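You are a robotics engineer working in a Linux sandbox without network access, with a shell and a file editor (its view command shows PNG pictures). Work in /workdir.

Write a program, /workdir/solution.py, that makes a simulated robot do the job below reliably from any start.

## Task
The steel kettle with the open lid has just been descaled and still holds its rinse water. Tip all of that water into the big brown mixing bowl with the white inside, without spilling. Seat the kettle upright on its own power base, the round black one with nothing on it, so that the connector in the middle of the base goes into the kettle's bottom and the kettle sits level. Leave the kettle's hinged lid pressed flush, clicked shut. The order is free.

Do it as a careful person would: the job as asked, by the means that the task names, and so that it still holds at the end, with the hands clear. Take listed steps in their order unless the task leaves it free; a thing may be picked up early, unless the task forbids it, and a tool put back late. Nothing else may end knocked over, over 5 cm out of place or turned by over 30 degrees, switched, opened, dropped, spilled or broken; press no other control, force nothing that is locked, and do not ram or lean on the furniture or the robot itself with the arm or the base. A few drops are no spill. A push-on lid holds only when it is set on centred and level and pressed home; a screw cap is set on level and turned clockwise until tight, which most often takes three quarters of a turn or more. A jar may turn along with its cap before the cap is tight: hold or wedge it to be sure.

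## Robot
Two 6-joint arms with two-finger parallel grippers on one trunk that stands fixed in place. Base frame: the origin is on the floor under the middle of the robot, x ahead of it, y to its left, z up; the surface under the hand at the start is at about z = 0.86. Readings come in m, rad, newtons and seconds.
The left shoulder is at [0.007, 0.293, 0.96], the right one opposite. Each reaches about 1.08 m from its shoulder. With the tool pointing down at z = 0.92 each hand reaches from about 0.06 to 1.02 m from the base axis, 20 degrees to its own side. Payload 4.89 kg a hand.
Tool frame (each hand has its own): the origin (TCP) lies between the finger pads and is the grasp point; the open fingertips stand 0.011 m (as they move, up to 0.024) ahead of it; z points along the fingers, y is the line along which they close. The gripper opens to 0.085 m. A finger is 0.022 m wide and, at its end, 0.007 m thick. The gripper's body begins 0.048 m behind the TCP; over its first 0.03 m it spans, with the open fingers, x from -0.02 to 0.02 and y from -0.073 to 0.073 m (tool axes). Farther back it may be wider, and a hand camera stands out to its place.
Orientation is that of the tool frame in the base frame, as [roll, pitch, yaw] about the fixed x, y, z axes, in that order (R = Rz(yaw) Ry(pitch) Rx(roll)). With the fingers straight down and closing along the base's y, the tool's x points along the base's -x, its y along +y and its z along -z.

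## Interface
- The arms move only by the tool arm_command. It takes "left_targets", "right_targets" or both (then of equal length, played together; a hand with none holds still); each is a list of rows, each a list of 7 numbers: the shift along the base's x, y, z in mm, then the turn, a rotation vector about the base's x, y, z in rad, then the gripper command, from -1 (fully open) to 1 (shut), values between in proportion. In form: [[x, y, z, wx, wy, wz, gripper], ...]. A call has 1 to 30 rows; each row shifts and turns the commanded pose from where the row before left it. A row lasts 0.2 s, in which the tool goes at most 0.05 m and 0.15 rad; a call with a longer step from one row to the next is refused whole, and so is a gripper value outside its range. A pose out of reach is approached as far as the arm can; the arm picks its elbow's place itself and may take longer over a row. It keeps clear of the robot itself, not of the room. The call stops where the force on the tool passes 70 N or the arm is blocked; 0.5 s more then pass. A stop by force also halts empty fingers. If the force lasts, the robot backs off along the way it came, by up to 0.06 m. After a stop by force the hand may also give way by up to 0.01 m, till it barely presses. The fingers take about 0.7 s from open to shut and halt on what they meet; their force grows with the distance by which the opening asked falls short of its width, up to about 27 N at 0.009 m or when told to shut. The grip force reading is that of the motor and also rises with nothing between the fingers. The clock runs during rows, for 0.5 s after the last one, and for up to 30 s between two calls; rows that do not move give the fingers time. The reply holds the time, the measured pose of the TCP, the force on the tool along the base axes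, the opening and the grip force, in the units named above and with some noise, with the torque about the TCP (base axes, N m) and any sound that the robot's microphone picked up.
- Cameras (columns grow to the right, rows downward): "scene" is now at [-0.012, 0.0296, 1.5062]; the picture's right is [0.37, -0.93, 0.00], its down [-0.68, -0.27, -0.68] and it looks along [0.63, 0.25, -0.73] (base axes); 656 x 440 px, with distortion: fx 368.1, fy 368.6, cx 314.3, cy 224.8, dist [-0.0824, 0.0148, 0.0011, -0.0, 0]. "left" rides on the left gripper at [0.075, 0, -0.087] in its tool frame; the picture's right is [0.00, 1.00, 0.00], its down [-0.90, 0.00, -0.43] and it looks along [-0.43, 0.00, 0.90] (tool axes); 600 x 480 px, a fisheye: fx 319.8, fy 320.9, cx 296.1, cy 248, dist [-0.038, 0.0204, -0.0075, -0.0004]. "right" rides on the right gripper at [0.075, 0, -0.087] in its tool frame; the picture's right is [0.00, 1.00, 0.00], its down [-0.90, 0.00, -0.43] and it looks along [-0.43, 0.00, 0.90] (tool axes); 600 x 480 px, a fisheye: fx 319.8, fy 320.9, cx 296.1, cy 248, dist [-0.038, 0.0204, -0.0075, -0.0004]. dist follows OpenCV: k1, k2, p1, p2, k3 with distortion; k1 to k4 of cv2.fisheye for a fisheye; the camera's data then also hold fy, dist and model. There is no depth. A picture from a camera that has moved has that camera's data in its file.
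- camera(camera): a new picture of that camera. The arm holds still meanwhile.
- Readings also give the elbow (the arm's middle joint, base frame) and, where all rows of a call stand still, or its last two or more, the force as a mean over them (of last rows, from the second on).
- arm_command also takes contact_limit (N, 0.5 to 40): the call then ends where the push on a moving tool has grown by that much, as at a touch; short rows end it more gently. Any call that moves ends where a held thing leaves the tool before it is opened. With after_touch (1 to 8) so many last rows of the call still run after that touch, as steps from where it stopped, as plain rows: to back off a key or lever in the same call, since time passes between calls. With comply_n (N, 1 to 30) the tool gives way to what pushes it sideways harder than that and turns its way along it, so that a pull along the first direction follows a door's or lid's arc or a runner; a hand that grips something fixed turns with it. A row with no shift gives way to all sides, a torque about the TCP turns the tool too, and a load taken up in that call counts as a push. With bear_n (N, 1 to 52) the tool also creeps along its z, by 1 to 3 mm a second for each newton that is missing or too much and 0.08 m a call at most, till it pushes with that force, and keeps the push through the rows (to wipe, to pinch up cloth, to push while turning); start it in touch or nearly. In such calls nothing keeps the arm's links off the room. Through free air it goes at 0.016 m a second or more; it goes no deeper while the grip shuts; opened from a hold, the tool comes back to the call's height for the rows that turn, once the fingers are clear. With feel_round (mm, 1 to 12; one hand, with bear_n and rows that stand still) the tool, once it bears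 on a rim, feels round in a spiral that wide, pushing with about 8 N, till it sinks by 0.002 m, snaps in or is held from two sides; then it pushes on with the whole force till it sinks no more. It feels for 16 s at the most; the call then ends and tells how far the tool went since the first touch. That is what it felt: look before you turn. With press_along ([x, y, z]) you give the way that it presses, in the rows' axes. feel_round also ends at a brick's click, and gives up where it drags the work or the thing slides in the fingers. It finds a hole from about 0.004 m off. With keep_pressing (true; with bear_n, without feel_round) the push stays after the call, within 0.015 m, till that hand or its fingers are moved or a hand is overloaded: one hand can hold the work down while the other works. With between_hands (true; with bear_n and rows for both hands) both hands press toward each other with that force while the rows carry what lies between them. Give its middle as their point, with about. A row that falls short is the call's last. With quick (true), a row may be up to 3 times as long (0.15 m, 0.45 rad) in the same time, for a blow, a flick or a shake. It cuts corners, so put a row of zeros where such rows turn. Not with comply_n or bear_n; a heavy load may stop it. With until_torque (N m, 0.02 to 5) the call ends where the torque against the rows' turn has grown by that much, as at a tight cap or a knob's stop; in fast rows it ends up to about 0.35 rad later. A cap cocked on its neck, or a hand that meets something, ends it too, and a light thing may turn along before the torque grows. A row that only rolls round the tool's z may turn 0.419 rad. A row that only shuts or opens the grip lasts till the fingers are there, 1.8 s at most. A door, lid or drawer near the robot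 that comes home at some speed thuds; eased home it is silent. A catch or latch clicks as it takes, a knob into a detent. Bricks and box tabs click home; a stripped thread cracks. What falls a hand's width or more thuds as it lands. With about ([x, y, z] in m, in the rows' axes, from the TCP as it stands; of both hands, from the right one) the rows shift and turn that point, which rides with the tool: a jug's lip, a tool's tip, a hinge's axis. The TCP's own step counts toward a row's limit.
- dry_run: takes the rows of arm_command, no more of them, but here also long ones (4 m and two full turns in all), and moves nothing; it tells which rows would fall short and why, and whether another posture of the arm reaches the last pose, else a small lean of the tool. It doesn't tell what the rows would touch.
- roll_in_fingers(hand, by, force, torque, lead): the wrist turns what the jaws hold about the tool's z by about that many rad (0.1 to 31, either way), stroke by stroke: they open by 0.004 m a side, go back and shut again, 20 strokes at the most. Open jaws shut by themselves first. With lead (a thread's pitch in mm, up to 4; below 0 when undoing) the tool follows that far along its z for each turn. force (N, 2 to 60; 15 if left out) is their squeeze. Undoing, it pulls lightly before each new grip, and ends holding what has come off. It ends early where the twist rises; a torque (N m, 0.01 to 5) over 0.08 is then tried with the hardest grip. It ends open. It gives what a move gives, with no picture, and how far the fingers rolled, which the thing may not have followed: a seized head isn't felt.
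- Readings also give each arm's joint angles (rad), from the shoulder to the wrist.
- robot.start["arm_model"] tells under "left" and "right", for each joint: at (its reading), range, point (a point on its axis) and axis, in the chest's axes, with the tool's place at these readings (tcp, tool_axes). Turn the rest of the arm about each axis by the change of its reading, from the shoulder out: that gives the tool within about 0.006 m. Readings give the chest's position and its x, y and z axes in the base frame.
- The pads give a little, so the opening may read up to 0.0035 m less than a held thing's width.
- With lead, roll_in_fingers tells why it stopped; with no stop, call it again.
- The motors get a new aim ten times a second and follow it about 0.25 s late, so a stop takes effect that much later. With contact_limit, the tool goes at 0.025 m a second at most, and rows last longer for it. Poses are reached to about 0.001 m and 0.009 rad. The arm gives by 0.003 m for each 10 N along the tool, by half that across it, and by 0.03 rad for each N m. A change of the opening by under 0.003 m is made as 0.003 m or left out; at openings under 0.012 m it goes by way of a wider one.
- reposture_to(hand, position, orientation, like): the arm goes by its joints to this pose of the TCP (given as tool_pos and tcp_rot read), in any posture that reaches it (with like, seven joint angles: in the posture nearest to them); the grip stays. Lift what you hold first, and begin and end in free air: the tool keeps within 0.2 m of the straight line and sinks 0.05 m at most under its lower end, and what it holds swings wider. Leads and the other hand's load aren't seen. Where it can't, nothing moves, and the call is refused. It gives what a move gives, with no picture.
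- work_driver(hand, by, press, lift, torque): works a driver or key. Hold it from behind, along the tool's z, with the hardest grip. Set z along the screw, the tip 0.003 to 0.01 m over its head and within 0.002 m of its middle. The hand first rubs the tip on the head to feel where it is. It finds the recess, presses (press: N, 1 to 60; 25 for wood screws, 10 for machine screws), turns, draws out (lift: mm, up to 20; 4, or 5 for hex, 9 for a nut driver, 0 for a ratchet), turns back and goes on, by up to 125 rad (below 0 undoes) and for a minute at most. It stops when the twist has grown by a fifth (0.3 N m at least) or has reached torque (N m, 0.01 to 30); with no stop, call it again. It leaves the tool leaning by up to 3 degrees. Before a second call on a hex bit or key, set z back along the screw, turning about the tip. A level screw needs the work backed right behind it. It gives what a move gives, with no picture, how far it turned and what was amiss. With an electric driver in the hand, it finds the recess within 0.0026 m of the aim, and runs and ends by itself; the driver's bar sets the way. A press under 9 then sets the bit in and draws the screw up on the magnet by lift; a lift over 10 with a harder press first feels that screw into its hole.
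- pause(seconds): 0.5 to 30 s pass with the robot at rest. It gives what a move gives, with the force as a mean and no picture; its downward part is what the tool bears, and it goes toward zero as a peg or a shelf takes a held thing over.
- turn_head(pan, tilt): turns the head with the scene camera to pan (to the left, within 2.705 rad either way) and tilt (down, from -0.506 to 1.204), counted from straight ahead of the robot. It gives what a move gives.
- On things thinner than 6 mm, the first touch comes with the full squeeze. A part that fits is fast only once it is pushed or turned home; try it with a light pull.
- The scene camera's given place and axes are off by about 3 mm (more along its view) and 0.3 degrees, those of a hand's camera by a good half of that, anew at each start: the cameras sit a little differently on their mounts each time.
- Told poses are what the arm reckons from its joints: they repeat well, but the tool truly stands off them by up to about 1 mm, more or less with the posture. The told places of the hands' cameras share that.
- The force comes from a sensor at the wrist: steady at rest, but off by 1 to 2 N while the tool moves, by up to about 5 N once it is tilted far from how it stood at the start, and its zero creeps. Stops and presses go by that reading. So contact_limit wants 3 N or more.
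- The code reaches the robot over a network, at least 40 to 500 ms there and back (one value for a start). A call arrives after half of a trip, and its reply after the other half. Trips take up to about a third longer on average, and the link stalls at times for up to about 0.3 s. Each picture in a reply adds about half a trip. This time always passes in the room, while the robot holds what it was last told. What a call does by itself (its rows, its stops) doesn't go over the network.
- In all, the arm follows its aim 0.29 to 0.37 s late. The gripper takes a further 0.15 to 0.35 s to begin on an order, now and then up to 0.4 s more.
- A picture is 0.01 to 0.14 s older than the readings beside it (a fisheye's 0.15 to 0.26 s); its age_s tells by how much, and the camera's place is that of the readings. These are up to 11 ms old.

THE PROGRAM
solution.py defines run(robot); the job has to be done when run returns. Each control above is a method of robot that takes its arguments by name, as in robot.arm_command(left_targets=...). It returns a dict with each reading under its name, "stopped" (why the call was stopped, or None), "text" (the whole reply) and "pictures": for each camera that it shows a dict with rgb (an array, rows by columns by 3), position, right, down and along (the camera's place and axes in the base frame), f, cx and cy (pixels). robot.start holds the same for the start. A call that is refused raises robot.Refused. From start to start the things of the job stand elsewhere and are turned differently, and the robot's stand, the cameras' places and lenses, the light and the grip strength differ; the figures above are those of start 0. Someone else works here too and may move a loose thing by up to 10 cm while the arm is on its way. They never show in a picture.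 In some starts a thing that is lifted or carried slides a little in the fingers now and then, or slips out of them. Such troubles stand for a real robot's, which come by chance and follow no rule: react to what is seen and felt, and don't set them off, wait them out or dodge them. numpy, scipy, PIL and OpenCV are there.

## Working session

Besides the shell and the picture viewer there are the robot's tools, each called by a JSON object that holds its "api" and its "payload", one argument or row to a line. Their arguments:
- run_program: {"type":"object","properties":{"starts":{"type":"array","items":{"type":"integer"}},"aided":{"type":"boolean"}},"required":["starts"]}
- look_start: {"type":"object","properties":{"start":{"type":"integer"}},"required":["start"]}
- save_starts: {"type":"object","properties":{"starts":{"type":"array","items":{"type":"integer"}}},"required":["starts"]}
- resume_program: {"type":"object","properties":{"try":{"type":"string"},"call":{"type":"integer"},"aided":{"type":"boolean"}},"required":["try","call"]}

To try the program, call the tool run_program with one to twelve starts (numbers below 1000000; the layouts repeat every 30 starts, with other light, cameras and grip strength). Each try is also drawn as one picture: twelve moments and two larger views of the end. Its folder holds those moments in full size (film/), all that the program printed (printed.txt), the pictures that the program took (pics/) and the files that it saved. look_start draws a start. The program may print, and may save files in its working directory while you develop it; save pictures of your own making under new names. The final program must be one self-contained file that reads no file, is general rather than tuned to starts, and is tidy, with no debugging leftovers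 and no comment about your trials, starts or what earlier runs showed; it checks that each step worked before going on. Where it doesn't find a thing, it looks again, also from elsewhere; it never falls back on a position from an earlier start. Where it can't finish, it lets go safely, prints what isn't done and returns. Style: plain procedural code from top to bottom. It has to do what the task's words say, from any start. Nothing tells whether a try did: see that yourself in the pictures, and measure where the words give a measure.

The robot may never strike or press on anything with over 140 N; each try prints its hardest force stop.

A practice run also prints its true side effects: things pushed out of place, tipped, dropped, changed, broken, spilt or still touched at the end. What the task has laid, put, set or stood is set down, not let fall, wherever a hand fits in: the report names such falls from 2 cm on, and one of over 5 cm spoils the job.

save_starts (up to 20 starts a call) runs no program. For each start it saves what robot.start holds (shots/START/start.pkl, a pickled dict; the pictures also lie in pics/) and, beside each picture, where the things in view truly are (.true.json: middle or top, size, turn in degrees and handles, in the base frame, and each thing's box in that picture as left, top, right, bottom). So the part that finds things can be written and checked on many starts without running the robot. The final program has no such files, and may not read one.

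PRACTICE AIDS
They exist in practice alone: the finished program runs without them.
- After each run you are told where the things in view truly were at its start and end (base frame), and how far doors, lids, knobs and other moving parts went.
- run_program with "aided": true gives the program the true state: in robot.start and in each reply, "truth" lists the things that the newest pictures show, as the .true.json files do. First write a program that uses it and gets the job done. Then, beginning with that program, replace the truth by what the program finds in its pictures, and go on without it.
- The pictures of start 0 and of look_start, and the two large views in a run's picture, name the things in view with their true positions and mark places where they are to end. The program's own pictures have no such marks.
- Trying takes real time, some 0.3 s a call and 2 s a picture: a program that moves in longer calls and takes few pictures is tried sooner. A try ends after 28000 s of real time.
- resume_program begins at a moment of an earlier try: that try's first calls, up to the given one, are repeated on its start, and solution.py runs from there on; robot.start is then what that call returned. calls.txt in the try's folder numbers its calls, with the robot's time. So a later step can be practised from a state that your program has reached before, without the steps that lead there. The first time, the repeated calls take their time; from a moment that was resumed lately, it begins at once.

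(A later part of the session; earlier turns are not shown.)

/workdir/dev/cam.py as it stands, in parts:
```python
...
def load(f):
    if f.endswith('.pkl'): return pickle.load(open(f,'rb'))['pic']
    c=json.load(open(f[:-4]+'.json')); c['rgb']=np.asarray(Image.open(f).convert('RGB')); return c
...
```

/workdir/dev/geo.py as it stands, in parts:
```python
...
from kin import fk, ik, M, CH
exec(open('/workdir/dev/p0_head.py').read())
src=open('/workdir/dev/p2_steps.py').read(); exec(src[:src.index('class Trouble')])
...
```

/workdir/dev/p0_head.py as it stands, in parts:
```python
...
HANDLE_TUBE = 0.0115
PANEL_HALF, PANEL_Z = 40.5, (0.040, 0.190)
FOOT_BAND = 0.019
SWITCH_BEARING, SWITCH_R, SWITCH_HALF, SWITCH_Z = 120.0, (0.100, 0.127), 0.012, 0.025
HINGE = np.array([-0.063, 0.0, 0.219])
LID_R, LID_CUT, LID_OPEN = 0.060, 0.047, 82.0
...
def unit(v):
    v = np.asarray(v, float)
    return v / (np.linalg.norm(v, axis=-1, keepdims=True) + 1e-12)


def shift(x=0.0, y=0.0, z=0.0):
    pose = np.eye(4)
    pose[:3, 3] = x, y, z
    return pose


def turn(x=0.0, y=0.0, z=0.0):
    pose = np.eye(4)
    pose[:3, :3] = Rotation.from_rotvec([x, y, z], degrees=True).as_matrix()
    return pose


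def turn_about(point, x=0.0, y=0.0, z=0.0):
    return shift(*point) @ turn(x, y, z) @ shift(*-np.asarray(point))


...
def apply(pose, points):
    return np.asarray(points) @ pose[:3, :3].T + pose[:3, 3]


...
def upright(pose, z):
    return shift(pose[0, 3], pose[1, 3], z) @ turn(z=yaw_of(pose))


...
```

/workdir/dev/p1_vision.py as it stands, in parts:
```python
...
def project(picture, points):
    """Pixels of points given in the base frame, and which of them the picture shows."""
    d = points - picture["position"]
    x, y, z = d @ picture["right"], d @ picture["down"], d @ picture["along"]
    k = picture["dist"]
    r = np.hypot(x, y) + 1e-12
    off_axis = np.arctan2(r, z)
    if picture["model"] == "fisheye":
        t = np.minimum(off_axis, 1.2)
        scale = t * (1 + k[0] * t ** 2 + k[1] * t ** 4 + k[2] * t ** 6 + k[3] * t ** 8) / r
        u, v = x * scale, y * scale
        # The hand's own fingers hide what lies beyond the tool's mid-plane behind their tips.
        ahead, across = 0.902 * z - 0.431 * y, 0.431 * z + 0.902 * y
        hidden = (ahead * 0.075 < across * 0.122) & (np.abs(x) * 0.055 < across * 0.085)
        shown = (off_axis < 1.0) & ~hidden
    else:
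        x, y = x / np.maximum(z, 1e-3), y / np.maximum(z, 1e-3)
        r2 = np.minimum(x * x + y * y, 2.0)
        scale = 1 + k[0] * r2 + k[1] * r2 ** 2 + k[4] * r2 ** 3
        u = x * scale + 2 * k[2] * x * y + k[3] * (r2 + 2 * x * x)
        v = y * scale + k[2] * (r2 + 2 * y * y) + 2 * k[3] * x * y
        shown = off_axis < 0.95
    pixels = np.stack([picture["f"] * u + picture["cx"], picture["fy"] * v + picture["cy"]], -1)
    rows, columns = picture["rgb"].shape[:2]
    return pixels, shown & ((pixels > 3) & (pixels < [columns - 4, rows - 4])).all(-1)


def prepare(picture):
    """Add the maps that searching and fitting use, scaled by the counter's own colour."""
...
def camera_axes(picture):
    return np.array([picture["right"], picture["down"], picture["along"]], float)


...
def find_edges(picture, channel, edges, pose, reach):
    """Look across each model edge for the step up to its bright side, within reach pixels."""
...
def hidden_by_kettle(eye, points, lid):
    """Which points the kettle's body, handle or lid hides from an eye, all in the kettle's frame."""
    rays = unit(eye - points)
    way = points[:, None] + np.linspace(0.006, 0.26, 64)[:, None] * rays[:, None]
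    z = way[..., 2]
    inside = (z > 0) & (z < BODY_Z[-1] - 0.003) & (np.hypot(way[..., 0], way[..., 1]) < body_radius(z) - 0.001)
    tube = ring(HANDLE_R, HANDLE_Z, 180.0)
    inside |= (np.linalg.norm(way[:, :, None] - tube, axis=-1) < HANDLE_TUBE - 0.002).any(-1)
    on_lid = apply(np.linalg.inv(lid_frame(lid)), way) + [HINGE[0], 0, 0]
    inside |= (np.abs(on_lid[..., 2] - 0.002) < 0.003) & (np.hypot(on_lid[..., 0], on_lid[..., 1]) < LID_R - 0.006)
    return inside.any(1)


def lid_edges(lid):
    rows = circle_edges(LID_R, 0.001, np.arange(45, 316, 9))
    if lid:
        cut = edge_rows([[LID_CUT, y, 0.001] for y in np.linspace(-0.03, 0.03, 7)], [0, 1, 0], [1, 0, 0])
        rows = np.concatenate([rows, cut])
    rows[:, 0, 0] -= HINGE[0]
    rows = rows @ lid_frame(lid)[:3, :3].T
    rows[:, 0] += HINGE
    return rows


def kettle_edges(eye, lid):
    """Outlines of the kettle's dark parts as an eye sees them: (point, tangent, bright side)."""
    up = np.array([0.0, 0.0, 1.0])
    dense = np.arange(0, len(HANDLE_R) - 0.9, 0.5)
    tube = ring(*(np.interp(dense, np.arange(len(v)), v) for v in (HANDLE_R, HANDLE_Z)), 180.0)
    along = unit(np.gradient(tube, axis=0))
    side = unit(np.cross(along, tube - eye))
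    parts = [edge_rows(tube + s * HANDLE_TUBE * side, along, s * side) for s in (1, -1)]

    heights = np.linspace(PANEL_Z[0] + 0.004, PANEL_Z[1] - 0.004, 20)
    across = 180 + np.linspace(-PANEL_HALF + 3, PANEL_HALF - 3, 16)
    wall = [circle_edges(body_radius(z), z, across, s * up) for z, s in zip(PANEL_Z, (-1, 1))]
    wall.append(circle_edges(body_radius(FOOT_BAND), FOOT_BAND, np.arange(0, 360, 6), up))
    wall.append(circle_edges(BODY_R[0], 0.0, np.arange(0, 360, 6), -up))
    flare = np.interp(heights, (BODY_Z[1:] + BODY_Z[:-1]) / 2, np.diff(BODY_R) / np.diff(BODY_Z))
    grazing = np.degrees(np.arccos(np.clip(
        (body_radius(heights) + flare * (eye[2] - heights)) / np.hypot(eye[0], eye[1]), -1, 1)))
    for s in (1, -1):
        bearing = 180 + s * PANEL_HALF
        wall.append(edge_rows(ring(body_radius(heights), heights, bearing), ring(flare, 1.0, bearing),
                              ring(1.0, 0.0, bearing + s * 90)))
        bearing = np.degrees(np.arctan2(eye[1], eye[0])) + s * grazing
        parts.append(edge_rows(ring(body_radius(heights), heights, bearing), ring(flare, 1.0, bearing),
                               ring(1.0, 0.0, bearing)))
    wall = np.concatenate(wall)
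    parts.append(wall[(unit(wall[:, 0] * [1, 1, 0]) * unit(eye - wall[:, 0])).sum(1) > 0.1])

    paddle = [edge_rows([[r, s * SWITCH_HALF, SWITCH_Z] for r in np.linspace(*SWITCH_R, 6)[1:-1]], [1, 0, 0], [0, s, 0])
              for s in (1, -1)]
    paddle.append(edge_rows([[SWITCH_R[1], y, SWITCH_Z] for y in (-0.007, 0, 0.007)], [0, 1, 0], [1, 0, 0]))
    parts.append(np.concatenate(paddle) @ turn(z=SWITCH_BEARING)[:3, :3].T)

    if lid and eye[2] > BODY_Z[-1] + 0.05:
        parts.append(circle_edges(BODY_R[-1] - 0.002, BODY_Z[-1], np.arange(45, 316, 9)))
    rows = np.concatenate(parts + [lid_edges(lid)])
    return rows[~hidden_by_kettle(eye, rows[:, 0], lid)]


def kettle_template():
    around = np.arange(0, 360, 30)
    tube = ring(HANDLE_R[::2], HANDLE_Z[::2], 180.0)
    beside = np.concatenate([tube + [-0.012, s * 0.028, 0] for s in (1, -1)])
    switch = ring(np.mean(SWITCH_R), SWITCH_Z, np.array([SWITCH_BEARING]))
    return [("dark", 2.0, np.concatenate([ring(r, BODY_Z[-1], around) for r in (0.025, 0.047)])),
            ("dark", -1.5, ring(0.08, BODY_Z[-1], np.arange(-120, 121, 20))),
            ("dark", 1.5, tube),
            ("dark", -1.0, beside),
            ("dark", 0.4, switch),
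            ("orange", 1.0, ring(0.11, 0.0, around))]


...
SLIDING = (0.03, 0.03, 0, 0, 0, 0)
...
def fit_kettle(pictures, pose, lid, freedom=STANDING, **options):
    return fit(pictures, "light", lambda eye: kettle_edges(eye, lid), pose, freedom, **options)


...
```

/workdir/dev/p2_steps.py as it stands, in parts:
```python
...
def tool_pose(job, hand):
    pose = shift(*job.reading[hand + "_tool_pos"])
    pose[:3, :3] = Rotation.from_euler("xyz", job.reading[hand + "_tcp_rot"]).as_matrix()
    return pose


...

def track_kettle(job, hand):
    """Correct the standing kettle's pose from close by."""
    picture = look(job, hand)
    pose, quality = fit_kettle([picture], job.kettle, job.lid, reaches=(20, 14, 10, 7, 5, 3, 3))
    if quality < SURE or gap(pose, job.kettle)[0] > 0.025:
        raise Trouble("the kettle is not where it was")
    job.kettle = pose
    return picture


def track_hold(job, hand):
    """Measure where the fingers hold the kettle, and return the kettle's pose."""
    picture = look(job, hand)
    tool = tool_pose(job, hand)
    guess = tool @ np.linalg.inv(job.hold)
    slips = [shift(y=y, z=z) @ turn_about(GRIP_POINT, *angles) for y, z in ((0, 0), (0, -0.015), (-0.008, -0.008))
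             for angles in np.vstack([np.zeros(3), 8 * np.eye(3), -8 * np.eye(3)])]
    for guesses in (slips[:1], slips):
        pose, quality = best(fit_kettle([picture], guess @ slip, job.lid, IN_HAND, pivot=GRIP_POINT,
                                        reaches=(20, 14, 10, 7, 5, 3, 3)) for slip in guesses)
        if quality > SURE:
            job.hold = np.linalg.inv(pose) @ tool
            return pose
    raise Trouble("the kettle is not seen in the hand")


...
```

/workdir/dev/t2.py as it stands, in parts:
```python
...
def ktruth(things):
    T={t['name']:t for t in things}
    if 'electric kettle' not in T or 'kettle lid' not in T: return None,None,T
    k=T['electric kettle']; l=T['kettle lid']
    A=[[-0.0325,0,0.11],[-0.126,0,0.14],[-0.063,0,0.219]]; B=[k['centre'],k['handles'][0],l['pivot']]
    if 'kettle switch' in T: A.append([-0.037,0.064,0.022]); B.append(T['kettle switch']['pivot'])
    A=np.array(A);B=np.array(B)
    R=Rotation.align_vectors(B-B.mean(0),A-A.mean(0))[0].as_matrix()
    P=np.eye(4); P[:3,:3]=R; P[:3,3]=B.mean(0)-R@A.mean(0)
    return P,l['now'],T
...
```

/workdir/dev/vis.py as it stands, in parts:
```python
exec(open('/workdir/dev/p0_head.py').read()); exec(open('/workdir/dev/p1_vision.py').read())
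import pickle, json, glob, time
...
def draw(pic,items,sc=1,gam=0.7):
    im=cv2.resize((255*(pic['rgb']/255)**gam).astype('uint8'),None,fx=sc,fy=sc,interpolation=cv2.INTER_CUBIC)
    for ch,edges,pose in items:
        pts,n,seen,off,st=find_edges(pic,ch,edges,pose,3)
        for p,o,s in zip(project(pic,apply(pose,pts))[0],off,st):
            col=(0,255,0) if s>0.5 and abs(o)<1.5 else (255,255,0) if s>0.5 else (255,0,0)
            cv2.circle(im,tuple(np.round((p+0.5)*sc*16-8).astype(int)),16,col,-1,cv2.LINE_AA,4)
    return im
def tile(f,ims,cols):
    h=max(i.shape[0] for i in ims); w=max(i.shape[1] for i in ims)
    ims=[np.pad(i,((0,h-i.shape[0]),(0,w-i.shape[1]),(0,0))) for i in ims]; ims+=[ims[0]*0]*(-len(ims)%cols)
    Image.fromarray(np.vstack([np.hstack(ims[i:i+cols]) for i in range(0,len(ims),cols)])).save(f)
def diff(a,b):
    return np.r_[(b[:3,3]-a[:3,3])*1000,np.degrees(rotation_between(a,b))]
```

View /tmp/a.png

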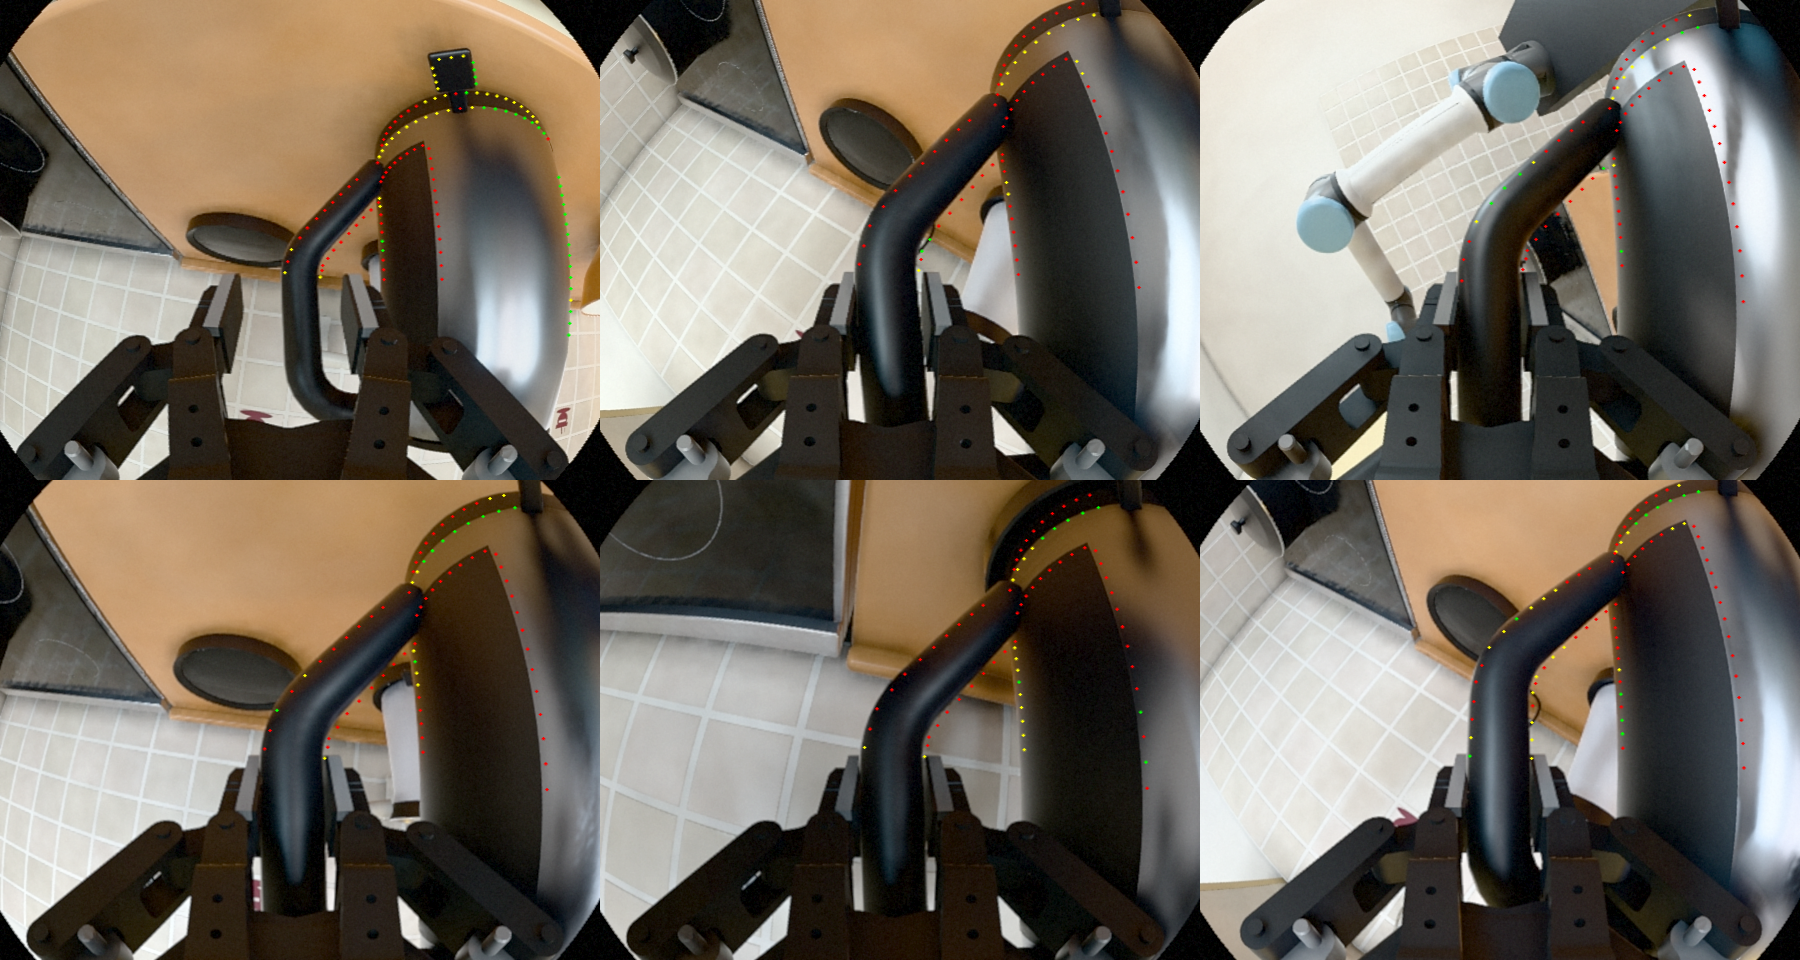

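```bash
cd /workdir/dev; cat > calib.py <<'E'
import vis, sys
from t2 import *
G=vis.__dict__
np.set_printoptions(suppress=True,linewidth=220,precision=4)
B0={k:np.array(G[k],float).copy() for k in ('HANDLE_R','HANDLE_Z','HANDLE_TUBE','PANEL_HALF','PANEL_Z','FOOT_BAND','BODY_R','SWITCH_BEARING','SWITCH_R','SWITCH_HALF','SWITCH_Z','LID_R')}
t=unit(np.gradient(np.c_[B0['HANDLE_R'],B0['HANDLE_Z']],axis=0)); HN=np.c_[t[:,1],-t[:,0]]
NH=len(HN); NB=len(B0['BODY_R'])
SIG=np.r_[np.full(NH,0.003),0.001,2,0.003,0.003,0.002,np.full(NB,0.001),1,0.002,0.002,0.001,0.002,0.001]
def setp(v):
    v=v*SIG; G['HANDLE_R']=B0['HANDLE_R']+v[:NH]*HN[:,0]; G['HANDLE_Z']=B0['HANDLE_Z']+v[:NH]*HN[:,1]; v=v[NH:]
    G['HANDLE_TUBE']=B0['HANDLE_TUBE']+v[0]; G['PANEL_HALF']=B0['PANEL_HALF']+v[1]; G['PANEL_Z']=tuple(B0['PANEL_Z']+v[2:4]); G['FOOT_BAND']=B0['FOOT_BAND']+v[4]
    G['BODY_R']=B0['BODY_R']+v[5:5+NB]; v=v[5+NB:]
    G['SWITCH_BEARING']=B0['SWITCH_BEARING']+v[0]; G['SWITCH_R']=tuple(B0['SWITCH_R']+v[1:3]); G['SWITCH_HALF']=B0['SWITCH_HALF']+v[3]; G['SWITCH_Z']=B0['SWITCH_Z']+v[4]; G['LID_R']=B0['LID_R']+v[5]
src=open('p1_vision.py').read(); a=src.index('def kettle_edges'); b=src.index('def kettle_template')
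s=src[a:b].replace('def kettle_edges','def all_edges').replace("parts.append(wall[(unit(wall[:, 0] * [1, 1, 0]) * unit(eye - wall[:, 0])).sum(1) > 0.1])","parts.append(wall)").replace("return rows[~hidden_by_kettle(eye, rows[:, 0], lid)]","return rows")
assert s.count('parts.append(wall)')==1
exec(s,G)
S=[]; cams={}
for pat in sys.argv[1:]:
  for f in sorted(glob.glob(f'/workdir/runs/{pat}/snap*.pkl')):
    d=pickle.load(open(f,'rb'))
    if d['cam']=='scene' or not d['who'].startswith(('track_kettle','track_hold')): continue
    K,lid,T=ktruth(d['T'].values())
    if K is None or 'kettle switch' not in T: continue
    if d['who'].startswith('track_kettle') and abs(K[2,3]-0.86)<0.002: K=upright(K,0.86)
    p=prepare(d['pic']); p={k:p[k] for k in p if k not in('tint','dark','orange','white')}
    S.append(dict(f=f,pic=p,K=K,lid=LID_OPEN if lid>40 else 0.0,cam=cams.setdefault((f.split('/')[3],d['cam']),len(cams)),w=np.zeros(6),hold=d['who'].startswith('track_hold')))
print(len(S),'snaps',len(cams),'cams')
CS=np.r_[[0.001]*3,[0.2]*3]; PS=np.r_[[0.0004]*3,[0.25]*3]
def cam(p,c):
    c=c*CS; A=camera_axes(p); R=Rotation.from_rotvec(c[3:]@A,degrees=True).as_matrix()
    return dict(p,position=p['position']+c[:3]@A,right=R@p['right'],down=R@p['down'],along=R@p['along'])
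def pose(s,w): w=w*PS; return s['K']@shift(*w[:3])@turn_about((-0.05,0,0.12),*w[3:])
v=np.zeros(len(SIG)); C=np.zeros((len(cams),6)); NP=len(v); N=NP+C.size
for reach in (10,8,6,4,3,3):
    H=np.eye(N); g=np.r_[v,C.ravel()].copy(); back=[]; qs=[]
    D2=np.diff(np.eye(NH),2,axis=0)*3; H[:NH,:NH]+=D2.T@D2; g[:NH]+=D2.T@D2@v[:NH]
    D2=np.diff(np.eye(NB-1),2,axis=0)*3; i=slice(NH+6,NH+5+NB); H[i,i]+=D2.T@D2; g[i]+=D2.T@D2@v[i]
    for s in S:
        setp(v); c=C[s['cam']]; p=cam(s['pic'],c); P=pose(s,s['w'])
        pts,nrm,seen,off,st=find_edges(p,'light',lambda e:kettle_edges(e,s['lid']),P,reach)
        eye=apply(np.linalg.inv(P),p['position']); A=G['all_edges'](eye,s['lid'])[:,0]
        idx=np.linalg.norm(pts[:,None]-A[None],axis=2).argmin(1)
        def res(A,p,P): return ((project(p,apply(P,A[idx]))[0]-seen)*nrm).sum(1)
        r=res(A,p,P); J=[]
        for i in range(NP): setp(v+1e-2*np.eye(NP)[i]); J.append((res(G['all_edges'](eye,s['lid'])[:,0],p,P)-r)/1e-2)
        for i in range(6): J.append((res(A,cam(s['pic'],c+1e-2*np.eye(6)[i]),P)-r)/1e-2)
        Jw=np.array([(res(A,p,pose(s,s['w']+1e-2*np.eye(6)[i]))-r)/1e-2 for i in range(6)]); J=np.array(J)
        W=st/(1+(r/(0.3*reach))**2)**2/4
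        ii=np.r_[:NP,NP+6*s['cam']:NP+6*s['cam']+6]
        Hww=np.linalg.inv((Jw*W)@Jw.T+np.eye(6)); Hxw=(J*W)@Jw.T; gw=(Jw*W)@r+s['w']
        H[np.ix_(ii,ii)]+=(J*W)@J.T-Hxw@Hww@Hxw.T; g[ii]+=(J*W)@r-Hxw@Hww@gw
        back.append((ii,Hww,Hxw,gw)); qs.append(np.mean(st*(abs(r)<1.5)))
    dx=-np.linalg.solve(H,g); v+=dx[:NP]; C+=dx[NP:].reshape(-1,6)
    for s,(ii,Hww,Hxw,gw) in zip(S,back): s['w']+=-Hww@(gw+Hxw.T@dx[ii])
    print(reach,'q',np.mean(qs).round(3),'step',abs(dx[:NP]).max().round(2))
setp(v)
for k in B0: print(k,'=',repr(np.round(G[k],4)).replace('\n','').replace('       ',' '))
print('cam mean',(C*CS).mean(0),'sd',(C*CS).std(0))
for k,i in cams.items(): print(k,C[i]*CS*[1000,1000,1000,1,1,1])
W=np.array([s['w']*PS for s in S]); h=np.array([s['hold'] for s in S]); print('pose mean',W[h].mean(0),W[~h].mean(0),'sd',W.std(0))
E
time python3 calib.py '01[23]_start*'
```

```text
184 snaps 18 cams
10 q 0.285 step 1.81
8 q 0.783 step 0.48
6 q 0.837 step 0.23
4 q 0.846 step 0.12
3 q 0.84 step 0.06
3 q 0.834 step 0.04
HANDLE_R = array([0.0909, 0.1011, 0.1109, 0.1208, 0.128 , 0.1294, 0.1273, 0.1247, 0.1224, 0.1198, 0.1153, 0.1071, 0.0962, 0.0829, 0.07  ])
HANDLE_Z = array([0.0505, 0.0652, 0.0793, 0.0935, 0.1078, 0.12  , 0.134 , 0.1479, 0.1618, 0.1757, 0.1881, 0.1978, 0.2029, 0.204 , 0.2045])
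HANDLE_TUBE = np.float64(0.0116)
PANEL_HALF = np.float64(40.0163)
PANEL_Z = array([0.0384, 0.1882])
FOOT_BAND = np.float64(0.0194)
BODY_R = array([0.0783, 0.0805, 0.0772, 0.0741, 0.0706, 0.0684, 0.066 , 0.0624, 0.0592])
SWITCH_BEARING = np.float64(119.6954)
SWITCH_R = array([0.1   , 0.1275])
SWITCH_HALF = np.float64(0.0124)
SWITCH_Z = np.float64(0.0247)
LID_R = np.float64(0.0601)
cam mean [ 0.0003 -0.0001 -0.0004 -0.044   0.0913  0.0455] sd [0.0004 0.0005 0.0003 0.0882 0.1283 0.1103]
('012_start0', 'right') [ 0.7323 -0.3677 -0.6929 -0.0276  0.0279 -0.1082]
('012_start0', 'left') [ 0.8176  0.0789 -0.0502 -0.0383  0.1284 -0.0742]
('013_start1', 'right') [ 0.1576 -0.0989 -0.0861 -0.1373  0.0069  0.1039]
('013_start1', 'left') [-0.1037 -0.1482 -0.3638  0.0123  0.1753  0.0469]
('013_start15', 'right') [ 0.1299  0.6872 -0.5931 -0.1183 -0.0253  0.0071]
('013_start15', 'left') [-0.1414 -0.8008 -0.5411  0.1237 -0.1966 -0.0158]
('013_start19', 'right') [ 0.5853 -0.0888 -0.6292 -0.0461  0.0679  0.1374]
('013_start19', 'left') [ 1.1574 -0.3162 -0.2086 -0.1802  0.2301  0.3027]
('013_start3', 'right') [ 0.513   0.0479 -0.7747 -0.0691  0.2346  0.0403]
('013_start3', 'left') [ 0.94    0.2434 -0.4267 -0.1357  0.146  -0.0104]
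('013_start4', 'right') [ 0.2441  1.1981 -0.1742 -0.0227  0.2855  0.1736]
('013_start4', 'left') [-0.1476 -0.0946  0.0817 -0.1738  0.0722 -0.0513]
('013_start5', 'right') [ 0.4195  0.0633 -0.5761  0.1037 -0.0281  0.1542]
('013_start5', 'left') [-0.0395 -0.9479 -0.7671 -0.0637  0.2303  0.0094]
('013_start6', 'right') [-0.456  -0.1749 -0.37    0.0773 -0.1138 -0.0083]
('013_start6', 'left') [ 0.6336 -0.7982 -0.8837  0.017   0.2012 -0.0936]
('013_start9', 'right') [ 0.2102 -0.179  -0.3587  0.0082  0.0269  0.219 ]
('013_start9', 'left') [ 0.4907 -0.1397  0.2143 -0.121   0.1737 -0.0138]
pose mean [-0.      0.     -0.     -0.0073  0.0088 -0.0237] [-0.     -0.      0.      0.0018  0.012   0.009 ] sd [0.0002 0.0001 0.0001 0.0411 0.0515 0.0616]
real	1m0.366s
user	0m55.664s
sys	0m4.023s
```

```bash
cd /workdir/dev; python3 - <<'E'
import re
s=open('p0_head.py').read()
def rep(name,val):
    global s
    s,n=re.subn(r'^'+re.escape(name)+r' = .*$',name+' = '+val,s,flags=re.M); assert n==1,name
rep('BODY_R','np.array([0.0783, 0.0805, 0.0772, 0.0741, 0.0706, 0.0684, 0.066, 0.0624, 0.0592])')
rep('HANDLE_R','np.array([90.9, 101.1, 110.9, 120.8, 128.0, 129.4, 127.3, 124.7, 122.4, 119.8, 115.3, 107.1, 96.2, 82.9, 70.0]) / 1000')
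rep('HANDLE_Z','np.array([50.5, 65.2, 79.3, 93.5, 107.8, 120.0, 134.0, 147.9, 161.8, 175.7, 188.1, 197.8, 202.9, 204.0, 204.5]) / 1000')
rep('HANDLE_TUBE','0.0116')
rep('PANEL_HALF, PANEL_Z','40.0, (0.0384, 0.1882)')
rep('FOOT_BAND','0.0194')
rep('SWITCH_BEARING, SWITCH_R, SWITCH_HALF, SWITCH_Z','119.7, (0.100, 0.1275), 0.0124, 0.0247')
open('p0_head.py','w').write(s)
E
cat > ev.py <<'E'
from t2 import *
src=open('p2_steps.py').read(); exec(src)
def tp(r,h):
    return tool_pose(SimpleNamespace(reading=r),h)
E_={}
for pat in sys.argv[2:]:
  for f in sorted(glob.glob(f'/workdir/runs/{pat}/snap*.pkl')):
    d=pickle.load(open(f,'rb')); who=d['who'].split(':')[0]
    if who!=sys.argv[1]: continue
    K,lid,T=ktruth(d['T'].values())
    if K is None: continue
    pic=prepare(d['pic']); look=lambda job,c:pic
    job=SimpleNamespace(reading=d['r'],hold=d['hold'],lid=d['lid'],kettle=d['kettle'])
    Q=[]; _f=fit
    def fit(*a,**k): r=_f(*a,**k); Q.append(r[1]); return r
    try:
        if who=='track_hold': P=track_hold(job,d['cam'])
        else: track_kettle(job,d['cam']); P=job.kettle
    except Trouble as t: print(f[14:],t,max(Q)); fit=_f; continue
    fit=_f
    X=np.linalg.inv(K)@P; e=diff(np.eye(4),X); key=d['cam']+' '+d['who'].split('<')[1]
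    E_.setdefault(key,[]).append(np.r_[e,max(Q)*10,len(Q)])
    if abs(e[:3]).max()>3 or abs(e[3:]).max()>1.5 or max(Q)<0.55: print(f[14:],key,e,round(max(Q),2),len(Q))
for k,v in E_.items(): v=np.array(v); print(k.ljust(26),len(v),'mean',v.mean(0),'sd',v.std(0)[:7])
E
python3 ev.py track_kettle '01[23]_start*'; python3 ev.py track_hold '01[23]_start*'
```

```text
Traceback (most recent call last):
  File "/workdir/dev/ev.py", line 22, in <module>
    E_.setdefault(key,[]).append(np.r_[e,max(Q)*10,len(Q)])
                                         ~~~^^^
ValueError: max() iterable argument is empty
Traceback (most recent call last):
  File "/workdir/dev/ev.py", line 22, in <module>
    E_.setdefault(key,[]).append(np.r_[e,max(Q)*10,len(Q)])
                                         ~~~^^^
ValueError: max() iterable argument is empty
```

```bash
cd /workdir/dev; sed -i 's/^from t2 import \*/from t2 import *\nexec(open("p0_head.py").read()); exec(open("p1_vision.py").read()); np.set_printoptions(suppress=True,linewidth=200,precision=1)/' ev.py
python3 ev.py track_kettle '01[23]_start*'; python3 ev.py track_hold '01[23]_start*'
```

```text
013_start1/snap06_right.pkl right shut_lid:626 [ 3.7 -0.3  0.2 -0.2 -0.1 -4.6] 0.47 1
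013_start1/snap07_right.pkl the kettle is not where it was 0.37254902720451355
013_start15/snap04_right.pkl right shut_lid:641 [ 2.2 -0.7  0.3 -0.3 -0.2 -5. ] 0.81 1
013_start19/snap04_right.pkl right shut_lid:641 [-0.4  0.  -0.   0.   0.   2.8] 0.86 1
013_start19/snap07_left.pkl left take_kettle:565 [-3.3  1.7 -0.   0.   0.   0.3] 0.9 1
013_start3/snap06_right.pkl right shut_lid:626 [ 2.4  2.3  0.3 -0.2 -0.2 -0.9] 0.42 1
013_start3/snap07_right.pkl right shut_lid:628 [  0.8   0.9   0.3  -0.2  -0.2 -10.9] 0.46 1
013_start3/snap08_right.pkl right shut_lid:641 [ 0.5  1.6  0.3 -0.3 -0.2 -6.6] 0.79 1
013_start4/snap03_right.pkl right shut_lid:628 [-2.8  3.5  0.  -0.  -0.   2.6] 0.68 1
013_start4/snap04_right.pkl right shut_lid:641 [-1.   1.6 -0.   0.1  0.  -2.6] 0.89 1
013_start5/snap04_right.pkl right shut_lid:641 [-1.1 -0.4  0.  -0.2  0.  -4. ] 0.88 1
013_start6/snap04_right.pkl right shut_lid:641 [-1.4 -1.7  0.  -0.  -0.   6.1] 0.85 1
013_start9/snap04_right.pkl right shut_lid:641 [ 0.4  0.2  0.  -0.1  0.  -1.8] 0.82 1
right shut_lid:626         11 mean [ 1.3  0.5  0.1 -0.  -0.  -0.5  7.1  1. ] sd [1.2 1.  0.1 0.1 0.1 1.3 1.3]
right shut_lid:628         10 mean [ 0.2  0.7  0.  -0.  -0.  -0.8  6.8  1. ] sd [1.2 1.2 0.1 0.1 0.1 3.5 0.9]
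right shut_lid:641         10 mean [ 0.3  0.2  0.1 -0.1 -0.1 -0.8  8.4  1. ] sd [1.2 1.1 0.1 0.1 0.1 3.7 0.3]
left take_kettle:565       11 mean [-1.3  0.2  0.1 -0.1 -0.   0.   8.8  1. ] sd [1.3 1.2 0.1 0.1 0.1 0.2 0.1]
left take_kettle:567       11 mean [-0.8 -0.8  0.1 -0.1 -0.  -0.   9.   1. ] sd [1.2 0.9 0.1 0.1 0.1 0.2 0.2]
left take_kettle:569       11 mean [-0.7 -1.1  0.  -0.1 -0.  -0.4  8.5  1. ] sd [0.8 1.  0.2 0.1 0.1 0.4 0.3]
right take_kettle:565      9 mean [-1.6  0.7  0.1 -0.2 -0.   0.3  8.7  1. ] sd [0.8 0.8 0.  0.1 0.1 0.2 0.1]
right take_kettle:567      9 mean [-1.2 -0.2  0.1 -0.2 -0.   0.2  8.7  1. ] sd [0.8 0.8 0.  0.1 0.1 0.2 0.4]
right take_kettle:569      9 mean [-1.  -0.6  0.1 -0.2 -0.  -0.2  8.6  1. ] sd [0.6 0.9 0.  0.1 0.1 0.3 0.3]
right seat_kettle:749      6 mean [-1.3  0.5  0.5 -0.1  0.   0.3  6.2  1. ] sd [0.9 1.  0.1 0.  0.1 0.3 0.4]
013_start19/snap10_left.pkl left empty_kettle:681 [-3.3 -0.8 -1.4  0.3  0.8 -0.6] 0.85 1
013_start19/snap11_left.pkl left put_back:604 [-3.1 -1.  -1.4  0.4  0.8 -1. ] 0.86 22
013_start4/snap23_right.pkl right seat_kettle:734 [-1.6 -5.3  1.1 -5.5 -0.2 -0.8] 0.62 22
013_start6/snap10_left.pkl left empty_kettle:681 [-5.8  5.7  8.7  3.2  3.2  1.1] 0.43 1
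013_start6/snap11_left.pkl left empty_kettle:687 [-2.1  0.4  3.7  1.4  1.  -0.3] 0.59 1
left empty_kettle:681      11 mean [-2.  -0.5  0.5  0.4  0.7 -0.5  8.2  2.9] sd [1.6 2.1 2.7 0.9 0.8 0.5 1.3]
left empty_kettle:687      9 mean [-1.2 -1.   0.2  0.3  0.3 -0.6  8.5  1. ] sd [1.  0.8 1.3 0.4 0.3 0.3 1. ]
left empty_kettle:691      9 mean [-0.8 -1.1  0.   0.   0.1 -0.5  8.3  1. ] sd [0.7 0.8 0.7 0.2 0.2 0.3 0.4]
left put_back:604          10 mean [-1.6 -1.4 -0.1  0.   0.4 -0.6  8.8  9.4] sd [0.9 0.7 0.8 0.3 0.2 0.2 0.2]
right seat_kettle:729      9 mean [-1.4 -1.1 -0.8  0.1  0.4 -0.6  8.5  8. ] sd [0.5 0.5 1.  0.2 0.2 0.2 0.2]
right seat_kettle:734      15 mean [-0.7 -0.5 -0.4 -0.5 -0.   0.1  8.3  3.8] sd [0.5 1.4 0.7 1.4 0.2 0.3 0.6]
right seat_kettle:739      14 mean [-0.6 -0.2 -0.3 -0.1  0.   0.1  8.2  1. ] sd [0.5 0.5 0.6 0.3 0.2 0.3 0.3]
right seat_kettle:745      6 mean [-0.8 -0.5 -0.5 -0.2  0.1  0.1  7.8  1. ] sd [0.2 0.7 0.8 0.1 0.2 0.3 0.3]
right put_back:604         3 mean [-1.7 -1.  -1.1  0.2  0.4 -0.5  8.1  8. ] sd [0.2 0.4 0.7 0.1 0.1 0.4 0.2]
```

```bash
cd /workdir/dev; cat > c2.py <<'E'
from t2 import *
import vis
ims=[]; R=[]
for f in sorted(glob.glob('/workdir/runs/01[23]_*/snap*_right.pkl')):
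    d=pickle.load(open(f,'rb'))
    if not d['who'].startswith('track_base'): continue
    pic=prepare(d['pic']); c=d['T']['kettle base']['centre']; A=shift(c[0],c[1],0.86)
    out=[]
    for g in ((0,0),(0.01,0.008),(-0.01,0.01),(0.008,-0.012)):
        b,q=fit([pic],'light',base_edges,shift(*g)@A,SLIDING,(18,12,8,5,3,3)); out.append(np.r_[diff(A,b)[:2],q*10])
    pts,n,seen,off,st=find_edges(pic,'light',base_edges,b,3)
    print(f[14:],np.concatenate(out),'res top',np.median(off[(pts[:,2]>0.01)]).round(2),'foot',np.median(off[(pts[:,2]<0.01)]).round(2))
    if len(ims)<4: ims.append(draw(pic,[('light',base_edges,b)],2)[100:700,300:1000])
tile('/tmp/a.png',ims,2)
print('seat check')
for f in sorted(glob.glob('/workdir/runs/01[23]_*/snap*_right.pkl')):
    d=pickle.load(open(f,'rb'))
    if 'seat_kettle:749' not in d['who'] and 'take_kettle:567' not in d['who']: continue
    pic=prepare(d['pic']); K=ktruth(d['T'].values())[0]
    t=time.time(); b,q=fit_kettle([pic],shift(0.003,0.003,0.003)@K@turn(1,1,1),0.0,(0.01,0.01,0.005,3,3,6),reaches=(20,14,10,7,5,3,3))
    print(f[14:],d['who'][:34],diff(np.eye(4),np.linalg.inv(K)@b),round(q,2),round(K[2,3],4),round(time.time()-t,2))
E
python3 c2.py
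```

```text
012_start0/snap17_right.pkl [ 0.1 -0.4  9.7  0.1 -0.4  9.7  0.1 -0.4  9.7  0.1 -0.4  9.7] res top -0.6 foot -0.22
013_start1/snap20_right.pkl [-1.2 -0.4  9.6 -1.2 -0.4  9.6 -1.2 -0.4  9.6 -1.2 -0.4  9.6] res top -0.91 foot -0.17
013_start19/snap21_right.pkl [-0.6 -0.9  8.1 -0.6 -0.9  8.1 -0.6 -0.9  8.1 -0.6 -0.9  8.1] res top -1.16 foot -0.08
013_start19/snap39_right.pkl [-0.8 -0.8  8.3 -0.8 -0.8  8.3 -0.8 -0.8  8.3 -0.8 -0.8  8.3] res top -1.18 foot -0.08
013_start3/snap21_right.pkl [-0.8 -1.9  8.1 -0.8 -1.9  8.1 -0.8 -1.9  8.1 -0.8 -1.9  8.1] res top -1.24 foot -0.13
013_start4/snap17_right.pkl [-2.1 -2.1  6.3 -2.1 -2.   6.3 -2.1 -2.   6.3 -2.1 -2.1  6.3] res top -1.57 foot -0.03
013_start4/snap28_right.pkl [-1.8 -2.4  6.2 -1.8 -2.4  6.2 -1.8 -2.4  6.2 -1.8 -2.4  6.2] res top -1.66 foot -0.04
013_start5/snap27_right.pkl [ 0.4 -1.   9.7  0.4 -1.   9.7  0.4 -1.   9.7  0.4 -1.   9.8] res top -0.53 foot -0.22
013_start6/snap17_right.pkl [2.1 0.1 9.7 2.1 0.1 9.7 2.1 0.1 9.7 2.1 0.1 9.7] res top -0.44 foot -0.27
013_start6/snap20_right.pkl [ 2.  -0.2  9.7  2.  -0.2  9.7  2.  -0.2  9.7  2.  -0.2  9.7] res top -0.38 foot -0.29
013_start9/snap17_right.pkl [-0.1 -0.2  9.7 -0.1 -0.2  9.7 -0.1 -0.2  9.7 -0.1 -0.2  9.7] res top -0.69 foot -0.21
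seat check
012_start0/snap20_right.pkl track_kettle:535<take_kettle:567<s [-0.8 -1.2  0.9 -0.2 -0.2 -0.1] 0.91 0.86 0.11
012_start0/snap27_right.pkl track_kettle:535<seat_kettle:749 [-1.1 -0.4  0.8  0.  -0.1  0.2] 0.66 0.8759 0.1
013_start1/snap23_right.pkl track_kettle:535<take_kettle:567<s [-1.   0.7 -0.   0.2  0.2  0.2] 0.9 0.8599 0.1
013_start1/snap30_right.pkl track_kettle:535<seat_kettle:749 [-0.1  0.6 -0.8  0.2  0.2  0.6] 0.69 0.8759 0.1
013_start19/snap24_right.pkl track_kettle:535<take_kettle:567<s [-0.9 -0.6 -0.2 -0.   0.1 -0.1] 0.84 0.8599 0.1
013_start19/snap42_right.pkl track_kettle:535<take_kettle:567<s [-1.4 -0.8 -0.4 -0.1  0.2  0.1] 0.85 0.8599 0.1
013_start3/snap24_right.pkl track_kettle:535<take_kettle:567<s [-2.  -0.7 -0.4 -0.1  0.2  0.1] 0.89 0.86 0.1
013_start3/snap31_right.pkl track_kettle:535<seat_kettle:749 [-1.9 -0.7 -0.6 -0.   0.1 -0.1] 0.63 0.8759 0.1
013_start4/snap20_right.pkl track_kettle:535<take_kettle:567<s [-2.  -0.2 -1.7 -0.1  0.3  0. ] 0.9 0.86 0.1
013_start4/snap31_right.pkl track_kettle:535<take_kettle:567<s [-1.9 -0.2 -1.6 -0.2  0.2 -0.1] 0.83 0.86 0.1
013_start4/snap38_right.pkl track_kettle:535<seat_kettle:749 [-2.2  0.4 -2.1  0.1  0.3 -0.1] 0.65 0.8761 0.12
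013_start5/snap30_right.pkl track_kettle:535<take_kettle:567<s [-0.3 -0.7  0.4 -0.3  0.   0.3] 0.89 0.8599 0.1
013_start5/snap43_right.pkl track_kettle:535<seat_kettle:749 [-0.7 -1.3 -0.7 -0.2  0.1  0.2] 0.66 0.876 0.1
013_start9/snap20_right.pkl track_kettle:535<take_kettle:567<s [-1.  -0.1  0.  -0.3  0.2  0.4] 0.89 0.86 0.1
013_start9/snap27_right.pkl track_kettle:535<seat_kettle:749 [-0.9  0.5 -0.2  0.1  0.5  0.6] 0.68 0.8761 0.1
```

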